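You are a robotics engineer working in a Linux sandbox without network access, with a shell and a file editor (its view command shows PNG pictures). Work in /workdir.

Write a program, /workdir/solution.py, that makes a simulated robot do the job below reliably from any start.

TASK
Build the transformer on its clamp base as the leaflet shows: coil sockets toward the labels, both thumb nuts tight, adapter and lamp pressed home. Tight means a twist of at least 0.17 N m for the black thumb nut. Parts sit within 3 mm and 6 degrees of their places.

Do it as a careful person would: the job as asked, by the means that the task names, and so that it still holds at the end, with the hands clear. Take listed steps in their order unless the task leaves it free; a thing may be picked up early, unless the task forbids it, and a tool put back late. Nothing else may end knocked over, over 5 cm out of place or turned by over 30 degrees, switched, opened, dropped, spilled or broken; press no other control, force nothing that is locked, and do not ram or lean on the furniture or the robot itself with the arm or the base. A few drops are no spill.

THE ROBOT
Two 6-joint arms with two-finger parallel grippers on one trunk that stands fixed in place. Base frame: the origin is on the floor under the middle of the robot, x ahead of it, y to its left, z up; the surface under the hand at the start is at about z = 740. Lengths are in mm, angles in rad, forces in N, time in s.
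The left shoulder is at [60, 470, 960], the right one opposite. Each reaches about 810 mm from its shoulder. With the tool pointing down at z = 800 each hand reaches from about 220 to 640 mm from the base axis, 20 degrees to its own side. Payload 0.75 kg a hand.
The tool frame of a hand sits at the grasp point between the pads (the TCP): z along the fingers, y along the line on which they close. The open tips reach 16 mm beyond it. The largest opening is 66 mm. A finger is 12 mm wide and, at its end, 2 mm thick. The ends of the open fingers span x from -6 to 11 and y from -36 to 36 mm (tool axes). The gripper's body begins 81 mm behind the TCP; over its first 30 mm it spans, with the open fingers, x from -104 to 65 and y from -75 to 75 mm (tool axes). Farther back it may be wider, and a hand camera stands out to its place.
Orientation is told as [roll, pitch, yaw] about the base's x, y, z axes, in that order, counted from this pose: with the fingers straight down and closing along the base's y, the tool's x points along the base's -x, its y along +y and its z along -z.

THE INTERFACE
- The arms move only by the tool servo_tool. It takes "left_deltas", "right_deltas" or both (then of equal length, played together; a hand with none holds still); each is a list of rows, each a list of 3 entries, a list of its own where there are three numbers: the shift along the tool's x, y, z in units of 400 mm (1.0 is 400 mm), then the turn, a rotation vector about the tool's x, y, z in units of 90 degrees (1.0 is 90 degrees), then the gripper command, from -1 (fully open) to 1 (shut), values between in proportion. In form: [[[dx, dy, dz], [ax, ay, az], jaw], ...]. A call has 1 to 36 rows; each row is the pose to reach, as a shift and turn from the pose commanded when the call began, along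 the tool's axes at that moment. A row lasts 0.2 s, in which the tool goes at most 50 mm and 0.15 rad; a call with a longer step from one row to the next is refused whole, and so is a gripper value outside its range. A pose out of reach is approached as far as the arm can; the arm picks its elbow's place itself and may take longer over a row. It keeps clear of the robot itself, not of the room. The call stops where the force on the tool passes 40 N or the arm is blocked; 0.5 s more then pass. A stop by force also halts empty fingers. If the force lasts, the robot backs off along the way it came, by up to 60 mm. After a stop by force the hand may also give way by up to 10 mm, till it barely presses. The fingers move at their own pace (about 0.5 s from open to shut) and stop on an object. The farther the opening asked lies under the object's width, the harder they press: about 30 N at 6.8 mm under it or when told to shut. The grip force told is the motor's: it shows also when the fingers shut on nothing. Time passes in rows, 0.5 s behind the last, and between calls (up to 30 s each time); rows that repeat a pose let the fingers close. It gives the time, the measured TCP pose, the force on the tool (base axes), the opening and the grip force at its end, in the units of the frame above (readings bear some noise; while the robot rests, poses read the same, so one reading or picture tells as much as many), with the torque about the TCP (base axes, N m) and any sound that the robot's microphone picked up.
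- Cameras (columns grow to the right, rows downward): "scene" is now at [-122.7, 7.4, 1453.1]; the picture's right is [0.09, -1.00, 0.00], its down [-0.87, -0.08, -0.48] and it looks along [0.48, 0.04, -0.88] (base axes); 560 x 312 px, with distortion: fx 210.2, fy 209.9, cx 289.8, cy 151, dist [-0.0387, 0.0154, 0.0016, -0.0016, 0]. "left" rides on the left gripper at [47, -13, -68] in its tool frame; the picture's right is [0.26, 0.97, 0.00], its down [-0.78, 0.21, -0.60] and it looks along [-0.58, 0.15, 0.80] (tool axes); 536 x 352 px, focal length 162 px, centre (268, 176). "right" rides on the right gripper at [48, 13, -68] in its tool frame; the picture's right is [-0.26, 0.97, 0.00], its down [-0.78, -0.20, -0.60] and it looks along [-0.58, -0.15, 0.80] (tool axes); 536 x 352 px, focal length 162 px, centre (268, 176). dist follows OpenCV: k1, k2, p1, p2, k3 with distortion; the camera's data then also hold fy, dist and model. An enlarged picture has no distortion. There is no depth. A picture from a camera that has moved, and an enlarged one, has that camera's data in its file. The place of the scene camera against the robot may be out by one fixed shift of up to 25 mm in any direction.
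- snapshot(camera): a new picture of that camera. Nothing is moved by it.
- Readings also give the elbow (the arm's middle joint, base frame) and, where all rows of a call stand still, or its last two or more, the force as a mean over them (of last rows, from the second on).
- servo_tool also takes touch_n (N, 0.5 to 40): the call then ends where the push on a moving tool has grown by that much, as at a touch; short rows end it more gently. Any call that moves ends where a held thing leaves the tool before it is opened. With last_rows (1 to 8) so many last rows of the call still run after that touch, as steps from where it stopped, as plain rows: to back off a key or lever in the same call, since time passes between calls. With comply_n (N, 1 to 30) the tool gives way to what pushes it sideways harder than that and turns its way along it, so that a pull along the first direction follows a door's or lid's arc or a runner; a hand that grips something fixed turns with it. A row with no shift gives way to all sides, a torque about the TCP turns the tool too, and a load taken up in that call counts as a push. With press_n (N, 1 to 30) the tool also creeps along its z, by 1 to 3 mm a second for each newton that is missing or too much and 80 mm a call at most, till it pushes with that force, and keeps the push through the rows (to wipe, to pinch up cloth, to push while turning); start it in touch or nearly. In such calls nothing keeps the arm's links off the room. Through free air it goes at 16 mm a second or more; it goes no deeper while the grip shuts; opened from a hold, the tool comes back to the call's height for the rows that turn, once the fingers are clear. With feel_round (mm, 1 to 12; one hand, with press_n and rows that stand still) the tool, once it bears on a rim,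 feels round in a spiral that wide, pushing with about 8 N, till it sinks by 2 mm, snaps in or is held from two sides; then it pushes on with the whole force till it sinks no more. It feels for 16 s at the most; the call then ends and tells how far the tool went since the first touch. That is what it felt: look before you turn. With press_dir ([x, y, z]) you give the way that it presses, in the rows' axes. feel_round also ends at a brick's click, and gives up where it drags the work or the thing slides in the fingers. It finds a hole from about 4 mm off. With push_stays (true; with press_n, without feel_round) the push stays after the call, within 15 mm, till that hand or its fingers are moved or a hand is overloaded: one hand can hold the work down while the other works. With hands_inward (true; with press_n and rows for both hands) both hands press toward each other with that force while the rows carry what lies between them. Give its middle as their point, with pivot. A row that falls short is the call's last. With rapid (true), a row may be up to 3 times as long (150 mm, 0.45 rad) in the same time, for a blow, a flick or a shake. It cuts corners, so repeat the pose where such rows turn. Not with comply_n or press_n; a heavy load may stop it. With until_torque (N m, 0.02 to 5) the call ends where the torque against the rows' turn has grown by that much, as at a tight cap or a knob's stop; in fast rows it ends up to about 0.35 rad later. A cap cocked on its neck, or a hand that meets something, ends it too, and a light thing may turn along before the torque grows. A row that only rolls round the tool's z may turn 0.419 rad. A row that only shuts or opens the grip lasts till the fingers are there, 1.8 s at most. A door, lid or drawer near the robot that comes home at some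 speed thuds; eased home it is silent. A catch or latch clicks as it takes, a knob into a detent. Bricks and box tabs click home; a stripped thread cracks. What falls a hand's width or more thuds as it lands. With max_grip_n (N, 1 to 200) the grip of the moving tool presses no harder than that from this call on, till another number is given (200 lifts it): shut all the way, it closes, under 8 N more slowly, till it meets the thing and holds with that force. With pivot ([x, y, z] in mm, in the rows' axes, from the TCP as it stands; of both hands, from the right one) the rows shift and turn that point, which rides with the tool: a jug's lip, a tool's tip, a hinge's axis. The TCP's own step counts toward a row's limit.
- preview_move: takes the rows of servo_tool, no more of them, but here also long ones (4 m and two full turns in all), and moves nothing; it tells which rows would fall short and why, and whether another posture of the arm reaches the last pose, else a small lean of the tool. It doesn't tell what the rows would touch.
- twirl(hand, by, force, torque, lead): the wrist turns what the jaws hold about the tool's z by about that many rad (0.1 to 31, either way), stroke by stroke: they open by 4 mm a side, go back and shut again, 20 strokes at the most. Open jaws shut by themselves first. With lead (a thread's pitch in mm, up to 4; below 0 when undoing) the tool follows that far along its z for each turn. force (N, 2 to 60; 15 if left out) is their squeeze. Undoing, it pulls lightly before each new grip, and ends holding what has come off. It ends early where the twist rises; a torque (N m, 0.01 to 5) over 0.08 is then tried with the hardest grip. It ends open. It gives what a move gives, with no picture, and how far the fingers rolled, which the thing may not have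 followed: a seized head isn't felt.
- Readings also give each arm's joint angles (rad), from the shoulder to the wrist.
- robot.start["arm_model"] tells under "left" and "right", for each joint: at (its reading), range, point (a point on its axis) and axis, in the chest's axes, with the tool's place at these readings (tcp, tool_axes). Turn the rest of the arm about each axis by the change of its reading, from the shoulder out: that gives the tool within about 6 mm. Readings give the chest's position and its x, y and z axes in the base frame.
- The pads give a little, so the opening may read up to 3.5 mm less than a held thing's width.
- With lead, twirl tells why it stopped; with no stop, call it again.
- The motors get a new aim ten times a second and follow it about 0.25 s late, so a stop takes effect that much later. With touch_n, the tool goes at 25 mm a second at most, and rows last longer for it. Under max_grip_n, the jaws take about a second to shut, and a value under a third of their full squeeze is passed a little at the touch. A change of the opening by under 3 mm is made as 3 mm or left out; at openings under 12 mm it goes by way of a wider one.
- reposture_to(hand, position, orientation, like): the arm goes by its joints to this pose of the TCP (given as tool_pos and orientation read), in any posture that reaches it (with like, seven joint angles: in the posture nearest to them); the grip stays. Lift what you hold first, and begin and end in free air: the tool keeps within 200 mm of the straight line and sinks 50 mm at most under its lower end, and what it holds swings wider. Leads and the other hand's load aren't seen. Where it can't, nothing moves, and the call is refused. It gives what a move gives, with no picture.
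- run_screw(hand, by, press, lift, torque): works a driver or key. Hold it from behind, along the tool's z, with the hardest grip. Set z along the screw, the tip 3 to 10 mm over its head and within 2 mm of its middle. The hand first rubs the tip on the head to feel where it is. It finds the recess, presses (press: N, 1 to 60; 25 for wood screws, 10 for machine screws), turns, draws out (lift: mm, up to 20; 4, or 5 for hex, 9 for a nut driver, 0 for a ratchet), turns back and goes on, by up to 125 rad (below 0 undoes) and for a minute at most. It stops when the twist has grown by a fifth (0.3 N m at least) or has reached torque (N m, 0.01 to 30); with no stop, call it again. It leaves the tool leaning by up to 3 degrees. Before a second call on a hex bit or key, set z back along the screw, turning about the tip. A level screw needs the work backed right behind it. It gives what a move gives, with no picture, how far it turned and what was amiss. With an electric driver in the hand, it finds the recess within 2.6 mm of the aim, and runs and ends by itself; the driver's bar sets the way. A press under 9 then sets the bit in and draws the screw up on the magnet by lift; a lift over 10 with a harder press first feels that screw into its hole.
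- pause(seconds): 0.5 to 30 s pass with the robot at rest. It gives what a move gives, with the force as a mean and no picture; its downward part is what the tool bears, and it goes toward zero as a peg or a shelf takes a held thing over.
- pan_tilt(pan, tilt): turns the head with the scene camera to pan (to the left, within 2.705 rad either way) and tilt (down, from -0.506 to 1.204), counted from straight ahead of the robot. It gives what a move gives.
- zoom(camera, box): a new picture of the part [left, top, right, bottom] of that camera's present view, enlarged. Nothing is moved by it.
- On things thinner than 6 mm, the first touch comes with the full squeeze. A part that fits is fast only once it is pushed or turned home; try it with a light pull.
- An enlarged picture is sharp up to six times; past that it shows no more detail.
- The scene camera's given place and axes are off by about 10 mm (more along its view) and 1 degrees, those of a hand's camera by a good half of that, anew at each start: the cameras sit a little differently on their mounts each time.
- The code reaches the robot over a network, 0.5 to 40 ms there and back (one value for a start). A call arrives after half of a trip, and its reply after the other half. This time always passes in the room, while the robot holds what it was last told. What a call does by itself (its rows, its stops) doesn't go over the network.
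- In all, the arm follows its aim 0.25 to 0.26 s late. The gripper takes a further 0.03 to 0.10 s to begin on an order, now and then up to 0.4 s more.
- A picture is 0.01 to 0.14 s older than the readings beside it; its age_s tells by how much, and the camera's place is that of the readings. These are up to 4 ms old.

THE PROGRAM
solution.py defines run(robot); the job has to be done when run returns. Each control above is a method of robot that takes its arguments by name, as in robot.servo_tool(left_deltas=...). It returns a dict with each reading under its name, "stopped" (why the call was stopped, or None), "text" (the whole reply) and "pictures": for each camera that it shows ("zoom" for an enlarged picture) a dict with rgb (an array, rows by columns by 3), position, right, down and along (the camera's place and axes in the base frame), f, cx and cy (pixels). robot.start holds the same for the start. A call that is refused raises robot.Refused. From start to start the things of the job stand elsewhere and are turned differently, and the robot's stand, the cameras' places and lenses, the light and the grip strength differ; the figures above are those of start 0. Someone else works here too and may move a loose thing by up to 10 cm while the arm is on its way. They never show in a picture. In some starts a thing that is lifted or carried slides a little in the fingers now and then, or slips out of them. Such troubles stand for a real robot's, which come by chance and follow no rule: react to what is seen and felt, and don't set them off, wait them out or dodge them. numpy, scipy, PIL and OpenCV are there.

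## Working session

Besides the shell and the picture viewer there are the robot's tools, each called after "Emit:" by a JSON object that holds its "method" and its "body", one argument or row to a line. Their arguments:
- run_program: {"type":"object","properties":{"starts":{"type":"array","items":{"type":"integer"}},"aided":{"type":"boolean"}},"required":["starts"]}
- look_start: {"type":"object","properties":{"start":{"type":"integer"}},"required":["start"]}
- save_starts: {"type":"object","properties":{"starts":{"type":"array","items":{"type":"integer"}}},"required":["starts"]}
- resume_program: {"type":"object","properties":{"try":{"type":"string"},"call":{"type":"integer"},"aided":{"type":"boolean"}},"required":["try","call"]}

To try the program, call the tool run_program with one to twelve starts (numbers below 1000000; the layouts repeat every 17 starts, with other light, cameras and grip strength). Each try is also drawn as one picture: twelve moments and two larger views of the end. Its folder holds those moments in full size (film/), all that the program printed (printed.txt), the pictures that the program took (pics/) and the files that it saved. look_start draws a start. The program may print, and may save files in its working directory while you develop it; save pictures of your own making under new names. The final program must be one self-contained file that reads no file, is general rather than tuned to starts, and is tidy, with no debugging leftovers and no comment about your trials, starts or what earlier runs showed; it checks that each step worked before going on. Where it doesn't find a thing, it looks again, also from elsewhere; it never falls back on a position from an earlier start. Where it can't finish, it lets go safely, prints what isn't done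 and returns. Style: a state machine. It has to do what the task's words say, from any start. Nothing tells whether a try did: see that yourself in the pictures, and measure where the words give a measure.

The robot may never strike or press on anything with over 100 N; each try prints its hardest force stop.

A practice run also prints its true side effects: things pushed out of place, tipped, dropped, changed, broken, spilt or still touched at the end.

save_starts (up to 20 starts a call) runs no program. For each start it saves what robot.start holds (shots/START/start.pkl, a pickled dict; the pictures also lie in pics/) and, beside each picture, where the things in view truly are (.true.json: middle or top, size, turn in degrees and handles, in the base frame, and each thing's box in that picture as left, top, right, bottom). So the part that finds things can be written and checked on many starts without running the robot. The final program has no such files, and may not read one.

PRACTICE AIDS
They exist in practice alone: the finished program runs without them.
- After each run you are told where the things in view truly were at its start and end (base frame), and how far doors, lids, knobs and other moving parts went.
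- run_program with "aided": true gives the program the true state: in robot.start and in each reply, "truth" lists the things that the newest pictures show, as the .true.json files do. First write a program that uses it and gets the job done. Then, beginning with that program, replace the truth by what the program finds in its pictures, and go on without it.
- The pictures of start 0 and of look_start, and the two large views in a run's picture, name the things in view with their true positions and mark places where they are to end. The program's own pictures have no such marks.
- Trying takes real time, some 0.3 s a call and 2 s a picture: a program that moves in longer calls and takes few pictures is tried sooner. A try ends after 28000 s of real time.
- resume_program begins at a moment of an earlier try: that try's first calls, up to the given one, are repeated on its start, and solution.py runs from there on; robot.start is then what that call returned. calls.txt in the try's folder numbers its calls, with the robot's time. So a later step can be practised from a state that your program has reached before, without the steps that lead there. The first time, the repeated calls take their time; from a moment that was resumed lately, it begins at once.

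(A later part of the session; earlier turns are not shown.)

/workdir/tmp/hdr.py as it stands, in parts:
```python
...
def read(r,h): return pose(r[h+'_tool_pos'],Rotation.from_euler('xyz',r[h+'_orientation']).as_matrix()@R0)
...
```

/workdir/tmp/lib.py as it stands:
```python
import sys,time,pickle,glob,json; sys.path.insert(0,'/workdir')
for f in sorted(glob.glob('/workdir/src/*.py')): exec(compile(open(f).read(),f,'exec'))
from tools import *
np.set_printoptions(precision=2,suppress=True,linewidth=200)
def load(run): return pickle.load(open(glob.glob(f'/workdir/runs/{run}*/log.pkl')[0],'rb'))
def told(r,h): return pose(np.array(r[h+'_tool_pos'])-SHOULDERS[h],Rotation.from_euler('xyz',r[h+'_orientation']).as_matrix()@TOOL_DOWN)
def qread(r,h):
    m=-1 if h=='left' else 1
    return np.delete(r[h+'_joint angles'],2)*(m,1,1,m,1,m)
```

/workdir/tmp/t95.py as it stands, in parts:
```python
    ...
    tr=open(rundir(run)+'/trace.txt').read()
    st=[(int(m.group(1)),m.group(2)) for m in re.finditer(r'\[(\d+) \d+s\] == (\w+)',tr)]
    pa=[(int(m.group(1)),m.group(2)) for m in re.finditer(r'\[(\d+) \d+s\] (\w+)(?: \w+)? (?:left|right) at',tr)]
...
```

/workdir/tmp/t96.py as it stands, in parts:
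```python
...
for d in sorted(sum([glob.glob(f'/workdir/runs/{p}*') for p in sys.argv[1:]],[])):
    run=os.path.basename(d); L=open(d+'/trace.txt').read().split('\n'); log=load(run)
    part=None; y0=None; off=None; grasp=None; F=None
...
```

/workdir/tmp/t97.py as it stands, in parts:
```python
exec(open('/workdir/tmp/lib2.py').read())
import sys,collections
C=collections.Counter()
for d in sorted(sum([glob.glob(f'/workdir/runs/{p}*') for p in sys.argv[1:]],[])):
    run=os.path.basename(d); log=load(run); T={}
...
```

Emit:
{"method": "run_program", "body": {
  "starts": [207,208,210,211,213,214,216,217,218,219,221,222]
}}

```text
start 207: the program ran to its end; ended at 1047 s after 1048 calls; force stops 0; side effects: none; picture: runs/065_start207/film.png
truly, at the start (base frame, mm): horseshoe core middle [613.0, -40.0, 750.0], turned -87.0 degrees; iron yoke middle [408.0, 176.0, 759.0], turned 161.0 degrees; clamp bar middle [522.0, 165.0, 764.0], turned -90.0 degrees; blue coil middle [433.0, -280.0, 771.0], turned -90.0 degrees; red coil middle [655.0, -188.0, 762.0], turned -157.0 degrees; black thumb nut middle [272.0, -159.0, 747.0], turned 11.0 degrees; black thumb nut middle [345.0, -270.0, 756.0], turned 90.0 degrees; coax adapter middle [370.0, -336.0, 757.0], turned -126.0 degrees; white lamp module middle [559.0, -206.0, 757.0], turned 77.0 degrees; clamp base middle [445.0, -30.0, 813.0], turned -90.0 degrees; transformer kit board middle [435.0, -30.0, 754.0], turned -90.0 degrees; transformer leaflet middle [752.0, 125.0, 873.0], turned -86.0 degrees
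truly, at the end (base frame, mm): horseshoe core middle [445.0, -28.0, 798.0], turned -90.0 degrees; iron yoke middle [445.0, -28.0, 843.0], turned -90.0 degrees; clamp bar middle [445.0, -29.0, 858.0], turned -90.0 degrees; blue coil middle [432.0, 7.0, 805.0], turned -91.0 degrees; red coil middle [432.0, -64.0, 805.0], turned -90.0 degrees; black thumb nut middle [445.0, 53.0, 871.0], turned -95.0 degrees; black thumb nut middle [445.0, -111.0, 871.0], turned -67.0 degrees; coax adapter middle [408.0, 7.0, 815.0], turned 89.0 degrees; white lamp module middle [408.0, -64.0, 817.0], turned 90.0 degrees; orange resistor module middle [528.0, 498.0, 767.0], turned -90.0 degrees; brown resistor module middle [528.0, 543.0, 767.0], turned -90.0 degrees; transistor module middle [528.0, 588.0, 767.0], turned -90.0 degrees; link module middle [579.0, 498.0, 767.0], turned -90.0 degrees; link module middle [579.0, 543.0, 767.0], turned -90.0 degrees; orange resistor module middle [579.0, 588.0, 767.0], turned -90.0 degrees
core: the hand does not get to it
core: the hand does not get to it
thumb nut: it comes down on the rim
thumb nut: it comes down on the rim
The transformer is built.

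start 208: the program ran to its end; ended at 967 s after 867 calls; force stops 0; side effects: none; picture: runs/065_start208/film.png
truly, at the start (base frame, mm): horseshoe core middle [617.0, 148.0, 750.0], turned 93.0 degrees; iron yoke middle [412.0, 285.0, 759.0], turned -108.0 degrees; clamp bar middle [522.0, 265.0, 764.0], turned -90.0 degrees; blue coil middle [432.0, -180.0, 771.0], turned -90.0 degrees; red coil middle [432.0, -95.0, 771.0], turned -90.0 degrees; black thumb nut middle [636.0, -120.0, 747.0], turned -30.0 degrees; black thumb nut middle [345.0, -170.0, 756.0], turned 90.0 degrees; coax adapter middle [461.0, -257.0, 753.0], turned -151.0 degrees; white lamp module middle [608.0, -199.0, 748.0], turned 150.0 degrees; clamp base middle [445.0, 70.0, 813.0], turned -90.0 degrees; transformer kit board middle [435.0, 70.0, 754.0], turned -90.0 degrees
truly, at the end (base frame, mm): horseshoe core middle [442.0, 71.0, 798.0], turned 91.0 degrees; iron yoke middle [443.0, 71.0, 843.0], turned -89.0 degrees; clamp bar middle [443.0, 71.0, 858.0], turned 91.0 degrees; blue coil middle [429.0, 105.0, 805.0], turned -89.0 degrees; red coil middle [430.0, 35.0, 805.0], turned -89.0 degrees; black thumb nut middle [441.0, 153.0, 871.0], turned -48.0 degrees; black thumb nut middle [444.0, -11.0, 871.0], turned -67.0 degrees; coax adapter middle [405.0, 105.0, 815.0], turned 91.0 degrees; white lamp module middle [406.0, 34.0, 817.0], turned 91.0 degrees; orange resistor module middle [528.0, 598.0, 767.0], turned -90.0 degrees; brown resistor module middle [529.0, 643.0, 767.0], turned -90.0 degrees; link module middle [579.0, 598.0, 767.0], turned -90.0 degrees; transistor module middle [529.0, 688.0, 767.0], turned -90.0 degrees; link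 module middle [580.0, 643.0, 767.0], turned -90.0 degrees
The transformer is built.

start 210: the program ran to its end; ended at 949 s after 818 calls; force stops 0; side effects: none; picture: runs/065_start210/film.png
truly, at the start (base frame, mm): horseshoe core middle [431.0, 292.0, 784.0], turned 91.0 degrees; iron yoke middle [326.0, 249.0, 759.0], turned 22.0 degrees; clamp bar middle [522.0, 265.0, 764.0], turned -90.0 degrees; blue coil middle [432.0, -180.0, 771.0], turned -90.0 degrees; red coil middle [480.0, -94.0, 771.0], turned 178.0 degrees; black thumb nut middle [298.0, -296.0, 747.0], turned 159.0 degrees; black thumb nut middle [335.0, -213.0, 756.0], turned 73.0 degrees; coax adapter middle [509.0, -234.0, 757.0], turned 88.0 degrees; white lamp module middle [593.0, -123.0, 748.0], turned -164.0 degrees; clamp base middle [445.0, 70.0, 813.0], turned -90.0 degrees; transformer kit board middle [435.0, 70.0, 754.0], turned -90.0 degrees; transformer leaflet middle [745.0, 170.0, 873.0], turned -90.0 degrees
truly, at the end (base frame, mm): horseshoe core middle [443.0, 70.0, 798.0], turned -90.0 degrees; iron yoke middle [444.0, 70.0, 843.0], turned -90.0 degrees; clamp bar middle [444.0, 70.0, 858.0], turned 90.0 degrees; blue coil middle [430.0, 106.0, 805.0], turned -90.0 degrees; red coil middle [431.0, 35.0, 805.0], turned -89.0 degrees; black thumb nut middle [444.0, -11.0, 871.0], turned 13.0 degrees; black thumb nut middle [443.0, 153.0, 871.0], turned 114.0 degrees; coax adapter middle [406.0, 106.0, 815.0], turned 90.0 degrees; white lamp module middle [407.0, 34.0, 817.0], turned 91.0 degrees; orange resistor module middle [528.0, 598.0, 767.0], turned -90.0 degrees; brown resistor module middle [529.0, 643.0, 767.0], turned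 -90.0 degrees; link module middle [579.0, 598.0, 767.0], turned -90.0 degrees; transistor module middle [529.0, 688.0, 767.0], turned -90.0 degrees; link module middle [580.0, 643.0, 767.0], turned -90.0 degrees
The transformer is built.

start 211: the program ran to its end; ended at 962 s after 878 calls; force stops 0; side effects: none; picture: runs/065_start211/film.png
truly, at the start (base frame, mm): horseshoe core middle [324.0, 245.0, 784.0], turned -14.0 degrees; iron yoke middle [273.0, 64.0, 750.0], turned 95.0 degrees; clamp bar middle [522.0, 265.0, 764.0], turned -90.0 degrees; blue coil middle [441.0, -156.0, 771.0], turned 86.0 degrees; red coil middle [432.0, -95.0, 771.0], turned -90.0 degrees; black thumb nut middle [569.0, -143.0, 756.0], turned 105.0 degrees; black thumb nut middle [345.0, -170.0, 756.0], turned 90.0 degrees; coax adapter middle [475.0, -288.0, 748.0], turned 170.0 degrees; white lamp module middle [602.0, -246.0, 748.0], turned 177.0 degrees; clamp base middle [445.0, 70.0, 813.0], turned -90.0 degrees; transformer kit board middle [435.0, 70.0, 754.0], turned -90.0 degrees
truly, at the end (base frame, mm): horseshoe core middle [440.0, 71.0, 798.0], turned -89.0 degrees; iron yoke middle [441.0, 71.0, 843.0], turned 92.0 degrees; clamp bar middle [441.0, 71.0, 858.0], turned 92.0 degrees; blue coil middle [426.0, 107.0, 805.0], turned -89.0 degrees; red coil middle [428.0, 35.0, 805.0], turned -88.0 degrees; black thumb nut middle [438.0, 153.0, 871.0], turned 65.0 degrees; black thumb nut middle [442.0, -11.0, 871.0], turned -70.0 degrees; coax adapter middle [402.0, 107.0, 815.0], turned 91.0 degrees; white lamp module middle [404.0, 34.0, 817.0], turned 92.0 degrees; orange resistor module middle [528.0, 598.0, 767.0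], turned -90.0 degrees; brown resistor module middle [529.0, 643.0, 767.0], turned -90.0 degrees; link module middle [579.0, 598.0, 767.0], turned -90.0 degrees; transistor module middle [529.0, 688.0, 767.0], turned -90.0 degrees; link module middle [580.0, 643.0, 767.0], turned -90.0 degrees
The transformer is built.

start 213: the program ran to its end; ended at 1047 s after 894 calls; force stops 0; side effects: none; picture: runs/065_start213/film.png
truly, at the start (base frame, mm): horseshoe core middle [450.0, 265.0, 784.0], turned -90.0 degrees; iron yoke middle [333.0, 288.0, 759.0], turned -32.0 degrees; clamp bar middle [522.0, 265.0, 764.0], turned -90.0 degrees; blue coil middle [432.0, -180.0, 771.0], turned -90.0 degrees; red coil middle [608.0, -130.0, 767.0], turned -79.0 degrees; black thumb nut middle [507.0, -92.0, 756.0], turned 82.0 degrees; black thumb nut middle [345.0, -170.0, 756.0], turned 90.0 degrees; coax adapter middle [533.0, -255.0, 751.0], turned -178.0 degrees; white lamp module middle [301.0, -214.0, 757.0], turned -65.0 degrees; clamp base middle [445.0, 70.0, 813.0], turned -90.0 degrees; transformer kit board middle [435.0, 70.0, 754.0], turned -90.0 degrees
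truly, at the end (base frame, mm): horseshoe core middle [440.0, 72.0, 798.0], turned 91.0 degrees; iron yoke middle [441.0, 72.0, 843.0], turned 91.0 degrees; clamp bar middle [440.0, 73.0, 858.0], turned 91.0 degrees; blue coil middle [427.0, 107.0, 805.0], turned -89.0 degrees; red coil middle [428.0, 36.0, 805.0], turned -89.0 degrees; black thumb nut middle [439.0, 155.0, 871.0], turned -71.0 degrees; black thumb nut middle [442.0, -9.0, 871.0], turned 170.0 degrees; coax adapter middle [403.0, 107.0, 815.0], turned 91.0 degrees; white lamp module middle [404.0, 35.0, 817.0], turned 91.0 degrees; orange resistor module middle [528.0, 598.0, 767.0], turned -90.0 degrees; brown resistor module middle [529.0, 643.0, 767.0], turned -90.0 degrees; link module middle [579.0, 598.0, 767.0], turned -90.0 degrees; transistor module middle [529.0, 688.0, 767.0], turned -90.0 degrees; link module middle [580.0, 643.0, 767.0], turned -90.0 degrees
blue coil: it is not where it was
The transformer is built.

start 214: the program ran to its end; ended at 999 s after 958 calls; force stops 0; side effects: none; picture: runs/065_start214/film.png
truly, at the start (base frame, mm): horseshoe core middle [634.0, 253.0, 775.0], turned 89.0 degrees; iron yoke middle [490.0, 316.0, 759.0], turned 33.0 degrees; clamp bar middle [572.0, 315.0, 764.0], turned -90.0 degrees; blue coil middle [476.0, -127.0, 771.0], turned 2.0 degrees; red coil middle [482.0, -45.0, 771.0], turned -90.0 degrees; black thumb nut middle [365.0, -62.0, 756.0], turned 45.0 degrees; black thumb nut middle [407.0, -110.0, 756.0], turned -18.0 degrees; coax adapter middle [490.0, -188.0, 757.0], turned 165.0 degrees; white lamp module middle [633.0, -94.0, 754.0], turned -20.0 degrees; clamp base middle [495.0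, 120.0, 813.0], turned -90.0 degrees; transformer kit board middle [485.0, 120.0, 754.0], turned -90.0 degrees
truly, at the end (base frame, mm): horseshoe core middle [488.0, 121.0, 798.0], turned 89.0 degrees; iron yoke middle [487.0, 121.0, 843.0], turned 89.0 degrees; clamp bar middle [488.0, 123.0, 858.0], turned -91.0 degrees; blue coil middle [476.0, 157.0, 805.0], turned -92.0 degrees; red coil middle [474.0, 87.0, 805.0], turned -91.0 degrees; black thumb nut middle [490.0, 204.0, 871.0], turned 11.0 degrees; black thumb nut middle [485.0, 40.0, 871.0], turned 11.0 degrees; coax adapter middle [451.0, 158.0, 815.0], turned 88.0 degrees; white lamp module middle [450.0, 87.0, 817.0], turned 89.0 degrees
The transformer is built.

start 216: the program ran to its end; ended at 884 s after 794 calls; force stops 0; side effects: none; picture: runs/065_start216/film.png
truly, at the start (base frame, mm): horseshoe core middle [471.0, 265.0, 784.0], turned -94.0 degrees; iron yoke middle [375.0, 265.0, 759.0], turned -90.0 degrees; clamp bar middle [522.0, 265.0, 764.0], turned -90.0 degrees; blue coil middle [433.0, -180.0, 771.0], turned -90.0 degrees; red coil middle [474.0, -94.0, 771.0], turned -91.0 degrees; black thumb nut middle [632.0, -119.0, 747.0], turned -166.0 degrees; black thumb nut middle [345.0, -170.0, 756.0], turned 90.0 degrees; coax adapter middle [382.0, -263.0, 748.0], turned -110.0 degrees; white lamp module middle [592.0, -173.0, 748.0], turned 177.0 degrees; clamp base middle [445.0, 70.0, 813.0], turned -90.0 degrees; transformer kit board middle [435.0, 70.0, 754.0], turned -90.0 degrees; transformer leaflet middle [720.0, 128.0, 873.0], turned -93.0 degrees
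truly, at the end (base frame, mm): horseshoe core middle [440.0, 72.0, 798.0], turned -89.0 degrees; iron yoke middle [440.0, 72.0, 843.0], turned -89.0 degrees; clamp bar middle [441.0, 71.0, 858.0], turned -89.0 degrees; blue coil middle [427.0, 108.0, 805.0], turned -90.0 degrees; red coil middle [428.0, 37.0, 805.0], turned -90.0 degrees; black thumb nut middle [439.0, 154.0, 871.0], turned 132.0 degrees; black thumb nut middle [441.0, -10.0, 871.0], turned -104.0 degrees; coax adapter middle [403.0, 108.0, 815.0], turned 90.0 degrees; white lamp module middle [404.0, 37.0, 817.0], turned 90.0 degrees; orange resistor module middle [528.0, 598.0, 767.0], turned -90.0 degrees; brown resistor module middle [528.0, 643.0, 767.0], turned -90.0 degrees; link module middle [579.0, 598.0, 767.0], turned -90.0 degrees; transistor module middle [528.0, 688.0, 767.0], turned -90.0 degrees
adapter: it is not where it was
The transformer is built.

start 217: the program ran to its end; ended at 981 s after 868 calls; force stops 0; side effects: none; picture: runs/065_start217/film.png
truly, at the start (base frame, mm): horseshoe core middle [450.0, 265.0, 784.0], turned -90.0 degrees; iron yoke middle [314.0, 242.0, 759.0], turned 110.0 degrees; clamp bar middle [522.0, 265.0, 764.0], turned -90.0 degrees; blue coil middle [417.0, -158.0, 771.0], turned 5.0 degrees; red coil middle [542.0, -271.0, 767.0], turned 150.0 degrees; black thumb nut middle [626.0, -99.0, 747.0], turned -115.0 degrees; black thumb nut middle [345.0, -170.0, 756.0], turned 90.0 degrees; coax adapter middle [389.0, -257.0, 750.0], turned -173.0 degrees; white lamp module middle [489.0, -115.0, 757.0], turned 109.0 degrees; clamp base middle [445.0, 70.0, 813.0], turned -90.0 degrees; transformer kit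 board middle [435.0, 70.0, 754.0], turned -90.0 degrees; transformer leaflet middle [737.0, 191.0, 873.0], turned -102.0 degrees
truly, at the end (base frame, mm): horseshoe core middle [444.0, 70.0, 798.0], turned 90.0 degrees; iron yoke middle [444.0, 69.0, 843.0], turned -90.0 degrees; clamp bar middle [444.0, 70.0, 858.0], turned 90.0 degrees; blue coil middle [431.0, 105.0, 805.0], turned -90.0 degrees; red coil middle [432.0, 34.0, 805.0], turned -89.0 degrees; black thumb nut middle [444.0, 152.0, 871.0], turned -50.0 degrees; black thumb nut middle [444.0, -12.0, 871.0], turned 68.0 degrees; coax adapter middle [407.0, 106.0, 815.0], turned 90.0 degrees; white lamp module middle [407.0, 34.0, 817.0], turned 91.0 degrees; orange resistor module middle [528.0, 598.0, 767.0], turned -90.0 degrees; brown resistor module middle [528.0, 643.0, 767.0], turned -90.0 degrees; link module middle [579.0, 598.0, 767.0], turned -90.0 degrees; transistor module middle [528.0, 688.0, 767.0], turned -90.0 degrees
The transformer is built.

start 218: the program ran to its end; ended at 824 s after 766 calls; force stops 0; side effects: none; picture: runs/065_start218/film.png
truly, at the start (base frame, mm): horseshoe core middle [305.0, 121.0, 784.0], turned -93.0 degrees; iron yoke middle [598.0, 86.0, 750.0], turned -94.0 degrees; clamp bar middle [522.0, 165.0, 764.0], turned -90.0 degrees; blue coil middle [433.0, -280.0, 771.0], turned -90.0 degrees; red coil middle [590.0, -309.0, 768.0], turned 56.0 degrees; black thumb nut middle [304.0, -27.0, 756.0], turned -131.0 degrees; black thumb nut middle [345.0, -270.0, 756.0], turned 90.0 degrees; coax adapter middle [475.0, -353.0, 754.0], turned 137.0 degrees; white lamp module middle [289.0, -279.0, 754.0], turned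 126.0 degrees; clamp base middle [445.0, -30.0, 813.0], turned -90.0 degrees; transformer kit board middle [435.0, -30.0, 754.0], turned -90.0 degrees; transformer leaflet middle [727.0, 92.0, 873.0], turned -89.0 degrees; blue cloth middle [764.0, -325.0, 763.0], its own corners [[787.0, -283.0, 741.0], [835.0, -395.0, 746.0], [658.0, -360.0, 741.0], [706.0, -200.0, 747.0]], 20% lying open
truly, at the end (base frame, mm): horseshoe core middle [443.0, -29.0, 798.0], turned -90.0 degrees; iron yoke middle [443.0, -29.0, 843.0], turned -90.0 degrees; clamp bar middle [444.0, -29.0, 858.0], turned -90.0 degrees; blue coil middle [431.0, 5.0, 805.0], turned -88.0 degrees; red coil middle [431.0, -65.0, 805.0], turned -88.0 degrees; black thumb nut middle [444.0, 53.0, 871.0], turned 162.0 degrees; black thumb nut middle [443.0, -111.0, 871.0], turned 118.0 degrees; coax adapter middle [407.0, 5.0, 815.0], turned 92.0 degrees; white lamp module middle [406.0, -66.0, 817.0], turned 92.0 degrees; orange resistor module middle [528.0, 498.0, 767.0], turned -90.0 degrees; brown resistor module middle [528.0, 543.0, 767.0], turned -90.0 degrees; transistor module middle [528.0, 588.0, 767.0], turned -90.0 degrees; link module middle [579.0, 498.0, 767.0], turned -90.0 degrees; link module middle [579.0, 543.0, 767.0], turned -90.0 degrees; orange resistor module middle [579.0, 588.0, 767.0], turned -90.0 degrees
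The transformer is built.

start 219: the program ran to its end; ended at 891 s after 800 calls; force stops 0; side effects: none; picture: runs/065_start219/film.png
truly, at the start (base frame, mm): horseshoe core middle [620.0, 308.0, 750.0], turned 87.0 degrees; iron yoke middle [397.0, 285.0, 759.0], turned -73.0 degrees; clamp bar middle [522.0, 265.0, 764.0], turned -90.0 degrees; blue coil middle [411.0, -174.0, 771.0], turned -98.0 degrees; red coil middle [362.0, -92.0, 771.0], turned -82.0 degrees; black thumb nut middle [302.0, 156.0, 756.0], turned 57.0 degrees; black thumb nut middle [332.0, -260.0, 747.0], turned 123.0 degrees; coax adapter middle [431.0, -250.0, 754.0], turned -14.0 degrees; white lamp module middle [600.0, -170.0, 748.0], turned -3.0 degrees; clamp base middle [445.0, 70.0, 813.0], turned -90.0 degrees; transformer kit board middle [435.0, 70.0, 754.0], turned -90.0 degrees
truly, at the end (base frame, mm): horseshoe core middle [444.0, 70.0, 798.0], turned 90.0 degrees; iron yoke middle [446.0, 70.0, 843.0], turned -89.0 degrees; clamp bar middle [444.0, 70.0, 858.0], turned 90.0 degrees; blue coil middle [431.0, 106.0, 805.0], turned -90.0 degrees; red coil middle [432.0, 35.0, 805.0], turned -90.0 degrees; black thumb nut middle [444.0, 153.0, 871.0], turned -17.0 degrees; black thumb nut middle [445.0, -11.0, 871.0], turned -89.0 degrees; coax adapter middle [407.0, 106.0, 815.0], turned 90.0 degrees; white lamp module middle [407.0, 34.0, 817.0], turned 90.0 degrees; orange resistor module middle [528.0, 598.0, 767.0], turned -90.0 degrees; brown resistor module middle [529.0, 643.0, 767.0], turned -90.0 degrees; link module middle [579.0, 598.0, 767.0], turned -90.0 degrees; transistor module middle [529.0, 688.0, 767.0], turned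 -90.0 degrees; link module middle [580.0, 643.0, 767.0], turned -90.0 degrees
lamp: it is not where it was
The transformer is built.

start 221: the program ran to its end; ended at 1022 s after 877 calls; force stops 0; side effects: none; picture: runs/065_start221/film.png
truly, at the start (base frame, mm): horseshoe core middle [450.0, 265.0, 784.0], turned -90.0 degrees; iron yoke middle [334.0, 255.0, 759.0], turned 29.0 degrees; clamp bar middle [522.0, 265.0, 764.0], turned -90.0 degrees; blue coil middle [433.0, -180.0, 771.0], turned -90.0 degrees; red coil middle [437.0, -98.0, 771.0], turned 81.0 degrees; black thumb nut middle [324.0, -232.0, 756.0], turned 83.0 degrees; black thumb nut middle [345.0, -170.0, 756.0], turned 90.0 degrees; coax adapter middle [478.0, -247.0, 755.0], turned -67.0 degrees; white lamp module middle [302.0, -26.0, 757.0], turned 141.0 degrees; clamp base middle [445.0, 70.0, 813.0], turned -90.0 degrees; transformer kit board middle [435.0, 70.0, 754.0], turned -90.0 degrees
truly, at the end (base frame, mm): horseshoe core middle [444.0, 71.0, 798.0], turned 91.0 degrees; iron yoke middle [444.0, 71.0, 843.0], turned 90.0 degrees; clamp bar middle [444.0, 72.0, 858.0], turned 90.0 degrees; blue coil middle [431.0, 107.0, 805.0], turned -90.0 degrees; red coil middle [432.0, 36.0, 805.0], turned -90.0 degrees; black thumb nut middle [445.0, -11.0, 871.0], turned -44.0 degrees; black thumb nut middle [443.0, 153.0, 871.0], turned -54.0 degrees; coax adapter middle [407.0, 107.0, 816.0], turned 90.0 degrees; white lamp module middle [407.0, 37.0, 817.0], turned 90.0 degrees; orange resistor module middle [528.0, 598.0, 767.0], turned -90.0 degrees; brown resistor module middle [528.0, 643.0, 767.0], turned -90.0 degrees; link module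 middle [579.0, 598.0, 767.0], turned -90.0 degrees; transistor module middle [528.0, 688.0, 767.0], turned -90.0 degrees; link module middle [579.0, 643.0, 767.0], turned -90.0 degrees
thumb nut: it is not where it was
The transformer is built.

start 222: the program ran to its end; ended at 852 s after 797 calls; force stops 0; side effects: none; picture: runs/065_start222/film.png
truly, at the start (base frame, mm): horseshoe core middle [308.0, -2.0, 775.0], turned 85.0 degrees; iron yoke middle [640.0, 185.0, 750.0], turned -91.0 degrees; clamp bar middle [572.0, 215.0, 764.0], turned -90.0 degrees; blue coil middle [482.0, -230.0, 771.0], turned -90.0 degrees; red coil middle [355.0, -307.0, 769.0], turned -31.0 degrees; black thumb nut middle [488.0, -173.0, 756.0], turned -48.0 degrees; black thumb nut middle [395.0, -220.0, 756.0], turned 90.0 degrees; coax adapter middle [446.0, -328.0, 748.0], turned 158.0 degrees; white lamp module middle [644.0, -246.0, 748.0], turned -44.0 degrees; clamp base middle [495.0, 20.0, 813.0], turned -90.0 degrees; transformer kit board middle [485.0, 20.0, 754.0], turned -90.0 degrees
truly, at the end (base frame, mm): horseshoe core middle [495.0, 20.0, 798.0], turned 90.0 degrees; iron yoke middle [496.0, 20.0, 843.0], turned 90.0 degrees; clamp bar middle [494.0, 20.0, 858.0], turned -89.0 degrees; blue coil middle [482.0, 55.0, 805.0], turned -90.0 degrees; red coil middle [482.0, -16.0, 805.0], turned -88.0 degrees; black thumb nut middle [494.0, 103.0, 871.0], turned -39.0 degrees; black thumb nut middle [495.0, -61.0, 871.0], turned -167.0 degrees; coax adapter middle [458.0, 55.0, 815.0], turned 90.0 degrees; white lamp module middle [458.0, -17.0, 817.0], turned 92.0 degrees; orange resistor module middle [578.0, 548.0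, 767.0], turned -90.0 degrees; brown resistor module middle [579.0, 593.0, 767.0], turned -90.0 degrees; transistor module middle [579.0, 638.0, 767.0], turned -90.0 degrees
The transformer is built.
```

View /workdir/runs/065_start214/film.png

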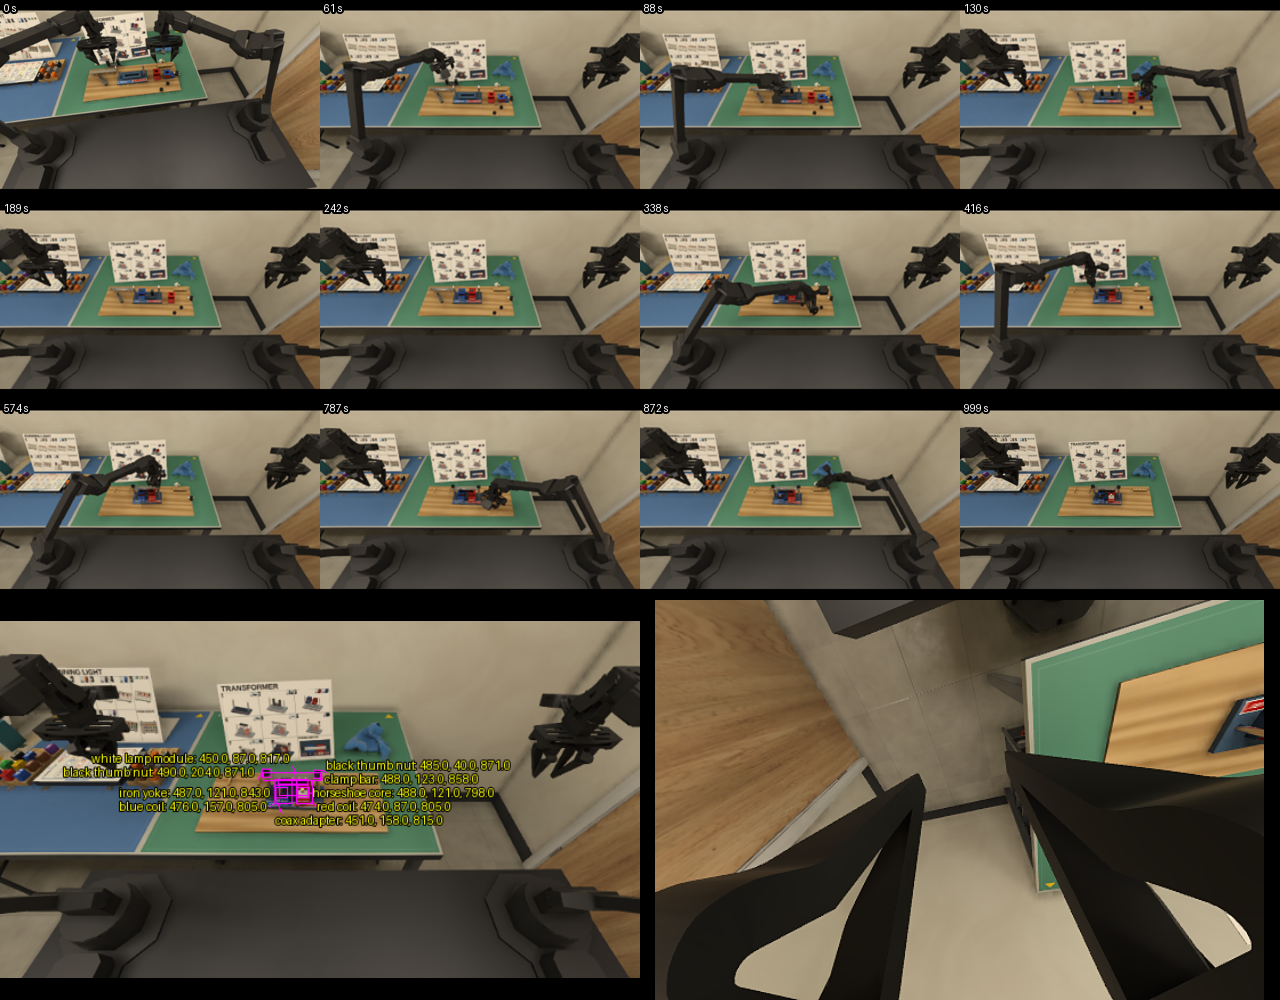

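```bash
cd /workdir && ls runs/065_start214 runs/065_start214/film
```

```text
runs/065_start214:
calls.txt
film
film.png
pics
printed.txt
solution.py

runs/065_start214/film:
00_0s.png
01_61s.png
02_88s.png
03_130s.png
04_189s.png
05_242s.png
06_338s.png
07_416s.png
08_574s.png
09_787s.png
10_872s.png
11_999s.png
```

```bash
cd /workdir && ls start0/pics; rm -f tmp/a.png; python tools.py tmp/a.png 1 2 start0/pics/000_scene.png; ls shots | head -3; ls shots/1 shots/1/pics 2>/dev/null; python - <<'E'
import json,glob
f=sorted(glob.glob('/workdir/shots/*/pics/*scene*.true.json'))[0]
d=json.load(open(f)); print(f, type(d))
L=d if isinstance(d,list) else d.get('things',d)
for t in (L if isinstance(L,list) else [L]): print(str(t)[:260])
E
```

```text
000_left.json
000_left.png
000_right.json
000_right.png
000_scene.json
000_scene.png
0
1
10
shots/1:
pics
start.pkl

shots/1/pics:
000_left.json
000_left.png
000_left.true.json
000_right.json
000_right.png
000_right.true.json
000_scene.json
000_scene.png
000_scene.true.json
/workdir/shots/0/pics/000_scene.true.json <class 'dict'>
{'name': 'horseshoe core', 'centre': [450.0, 265.0, 784.0], 'size': [90.0, 20.0, 70.0], 'yaw': -90.0, 'tilt': 0, 'foot_top_z': [749.0, 819.0], 'box': [222, 94, 248, 111]}
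{'name': 'iron yoke', 'centre': [334.0, 255.0, 759.0], 'size': [90.0, 20.0, 20.0], 'yaw': 29.0, 'tilt': 0, 'foot_top_z': [749.0, 769.0], 'box': [226, 119, 239, 141]}
{'name': 'clamp bar', 'centre': [522.0, 265.0, 764.0], 'size': [184.0, 22.0, 10.0], 'yaw': -90.0, 'tilt': 0, 'foot_top_z': [759.0, 769.0], 'box': [217, 89, 260, 97]}
{'name': 'blue coil', 'centre': [432.0, -180.0, 771.0], 'size': [46.0, 71.0, 44.0], 'yaw': -90.0, 'tilt': 0, 'foot_top_z': [749.0, 793.0], 'box': [338, 105, 352, 127]}
{'name': 'red coil', 'centre': [437.0, -98.0, 771.0], 'size': [46.0, 71.0, 44.0], 'yaw': 81.0, 'tilt': 0, 'foot_top_z': [749.0, 793.0], 'box': [317, 106, 332, 124]}
{'name': 'black thumb nut', 'centre': [324.0, -232.0, 756.0], 'size': [25.0, 25.0, 15.0], 'yaw': 83.0, 'tilt': 0, 'foot_top_z': [749.0, 764.0], 'box': [355, 138, 363, 144]}
{'name': 'black thumb nut', 'centre': [345.0, -170.0, 756.0], 'size': [25.0, 25.0, 15.0], 'yaw': 90.0, 'tilt': 0, 'foot_top_z': [749.0, 764.0], 'box': [340, 132, 346, 138]}
{'name': 'coax adapter', 'centre': [478.0, -247.0, 755.0], 'size': [34.0, 17.0, 51.0], 'yaw': -67.0, 'tilt': 98, 'foot_top_z': [738.0, 773.0], 'box': [354, 106, 364, 117]}
{'name': 'white lamp module', 'centre': [302.0, -26.0, 757.0], 'size': [34.0, 17.0, 55.0], 'yaw': 141.0, 'tilt': 90, 'foot_top_z': [749.0, 766.0], 'box': [299, 137, 313, 148]}
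{'name': 'clamp base', 'centre': [445.0, 70.0, 813.0], 'size': [200.0, 104.0, 128.0], 'yaw': -90.0, 'tilt': 0, 'foot_top_z': [749.0, 877.0], 'box': [257, 88, 308, 124]}
{'name': 'transformer kit board', 'centre': [435.0, 70.0, 754.0], 'size': [620.0, 270.0, 29.0], 'yaw': -90.0, 'tilt': 0, 'foot_top_z': [740.0, 769.0], 'box': [200, 87, 361, 149]}
{'name': 'transformer leaflet', 'centre': [729.0, 134.0, 873.0], 'size': [420.0, 193.0, 265.0], 'yaw': -87.0, 'tilt': 0, 'foot_top_z': [740.0, 1005.0], 'box': [224, 2, 328, 82]}
```

View /workdir/tmp/a.png

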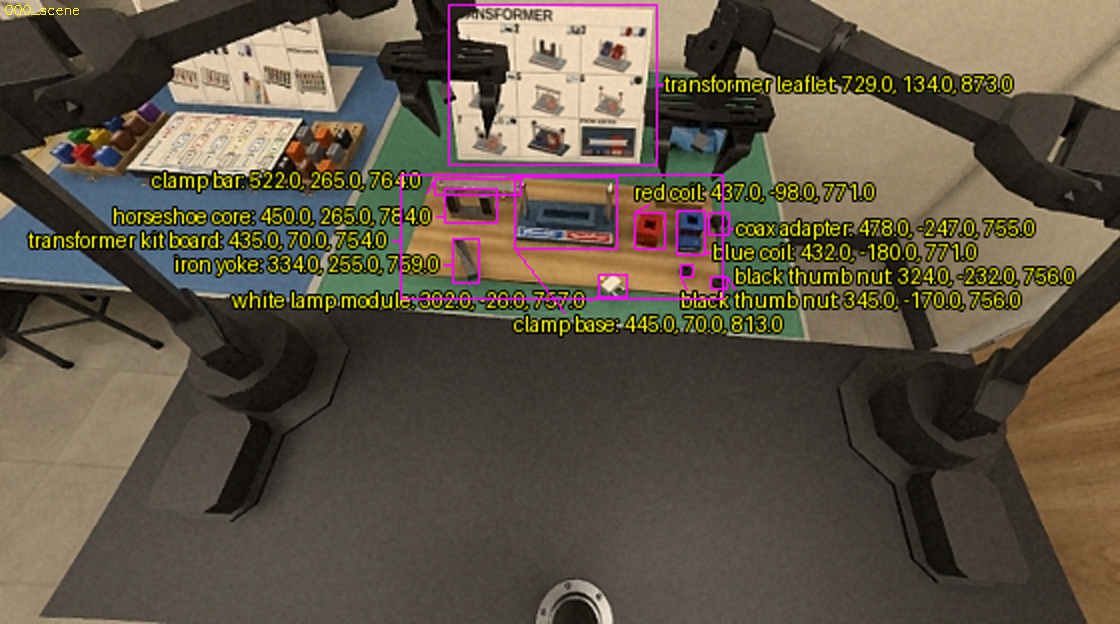

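```bash
cd /workdir && cat > tmp/t98.py <<'E'
exec(open('/workdir/tmp/lib2.py').read())
import sys,re
for d in sorted(sum([glob.glob(f'/workdir/runs/{p}*') for p in sys.argv[1:]],[])):
    run=os.path.basename(d); log=load(run)
    tr=open(d+'/trace.txt').read()
    ev=[(int(m.group(1)),m.group(2)) for m in re.finditer(r'\[(\d+) \d+s\] == (\w+)',tr)]
    parts=[(int(m.group(1)),m.group(2)[:3]+m.group(3)[0]) for m in re.finditer(r'\[(\d+) \d+s\] ([a-z ]+) (left|right) at',tr)]
    last=None; acc={}
    for i,l in enumerate(log):
        for t in l[2].get('truth') or []:
            if t['name']=='clamp base':
                c=np.r_[t['centre'][:2],t['yaw']]
                if last is not None and (c!=last).any():
                    st=[n for k,n in ev if k<i][-1]; p=[(k,n) for k,n in parts if k<i]
                    key=(p[-1] if p else (0,''),st); acc[key]=acc.get(key,0)+c-last
                last=c
    print(run[-3:],' '.join(f"{k[0][1]}:{k[1][:5]}{v.astype(int).tolist()}".replace(' ','') for k,v in acc.items() if abs(v).sum()))
E
python tmp/t98.py 064 062
```

```text
166 thul:run_d[-1,1,0] thur:run_d[-1,-1,0] adal:inser[1,0,0]
167 thul:run_d[-1,1,0] thul:tight[0,1,0] thur:run_d[-1,0,0] thur:tight[0,-1,0]
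170 thul:run_d[-1,1,0] thul:tight[0,1,0] thur:run_d[0,-1,0] thur:tight[-1,0,0]
173 thur:run_d[0,1,0] thur:tight[-1,0,0] adar:press[-1,0,0] lamr:inser[1,0,0] lamr:press[-1,0,0]
174 thul:run_d[-1,1,1] thur:run_d[-1,-1,-1]
175 thul:tight[0,1,0] thur:run_d[-1,0,0] adal:press[-1,0,0] adal:press[0,1,0] lamr:press[0,-1,0]
176 thur:run_d[-1,1,0] thur:tight[-1,0,0]
177 thur:relea[0,1,0] thur:run_d[-1,-1,0]
178 thul:tight[0,1,0] thur:run_d[0,-1,0] thur:tight[0,1,0] adal:inser[0,-1,0] adal:press[0,1,0] lamr:press[0,-1,0]
179 thul:run_d[-1,1,1] thul:tight[0,1,0] thur:inser[0,-1,0] thur:run_d[-1,0,-1]
180 thul:run_d[-2,1,1] thur:run_d[-1,0,-1] thur:tight[-2,0,-1]
188 thur:run_d[-1,1,0] thur:tight[0,-1,0]
181 
182 thul:run_d[-1,1,0] thur:run_d[0,1,0]
183 thul:tight[0,1,0] thur:inser[0,-1,0] thur:run_d[-1,0,0]
184 thul:tight[0,1,0] thur:run_d[-1,0,0] thur:tight[1,0,0]
185 thul:run_d[-2,1,1] thul:tight[-1,1,1] thur:run_d[0,0,-1] thur:tight[0,-1,0] adal:press[0,1,0] lamr:settl[0,-1,0]
186 thur:tight[-1,1,0]
187 thul:run_d[-1,1,0] thul:tight[0,0,1] thur:run_d[-1,-1,-1] thur:tight[2,1,1]
189 thur:run_d[0,1,0] thur:run_d[-1,0,0] thur:tight[0,-1,0]
192 thul:run_d[-2,1,1] thul:tight[0,1,0] thur:run_d[-2,0,-1]
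195 thul:run_d[-2,2,1]
203 thur:run_d[-2,2,1] thur:run_d[-1,0,0] thur:tight[0,-1,0]
205 thur:run_d[-3,2,1] thur:tight[0,1,0] thur:inser[0,-1,0]
```

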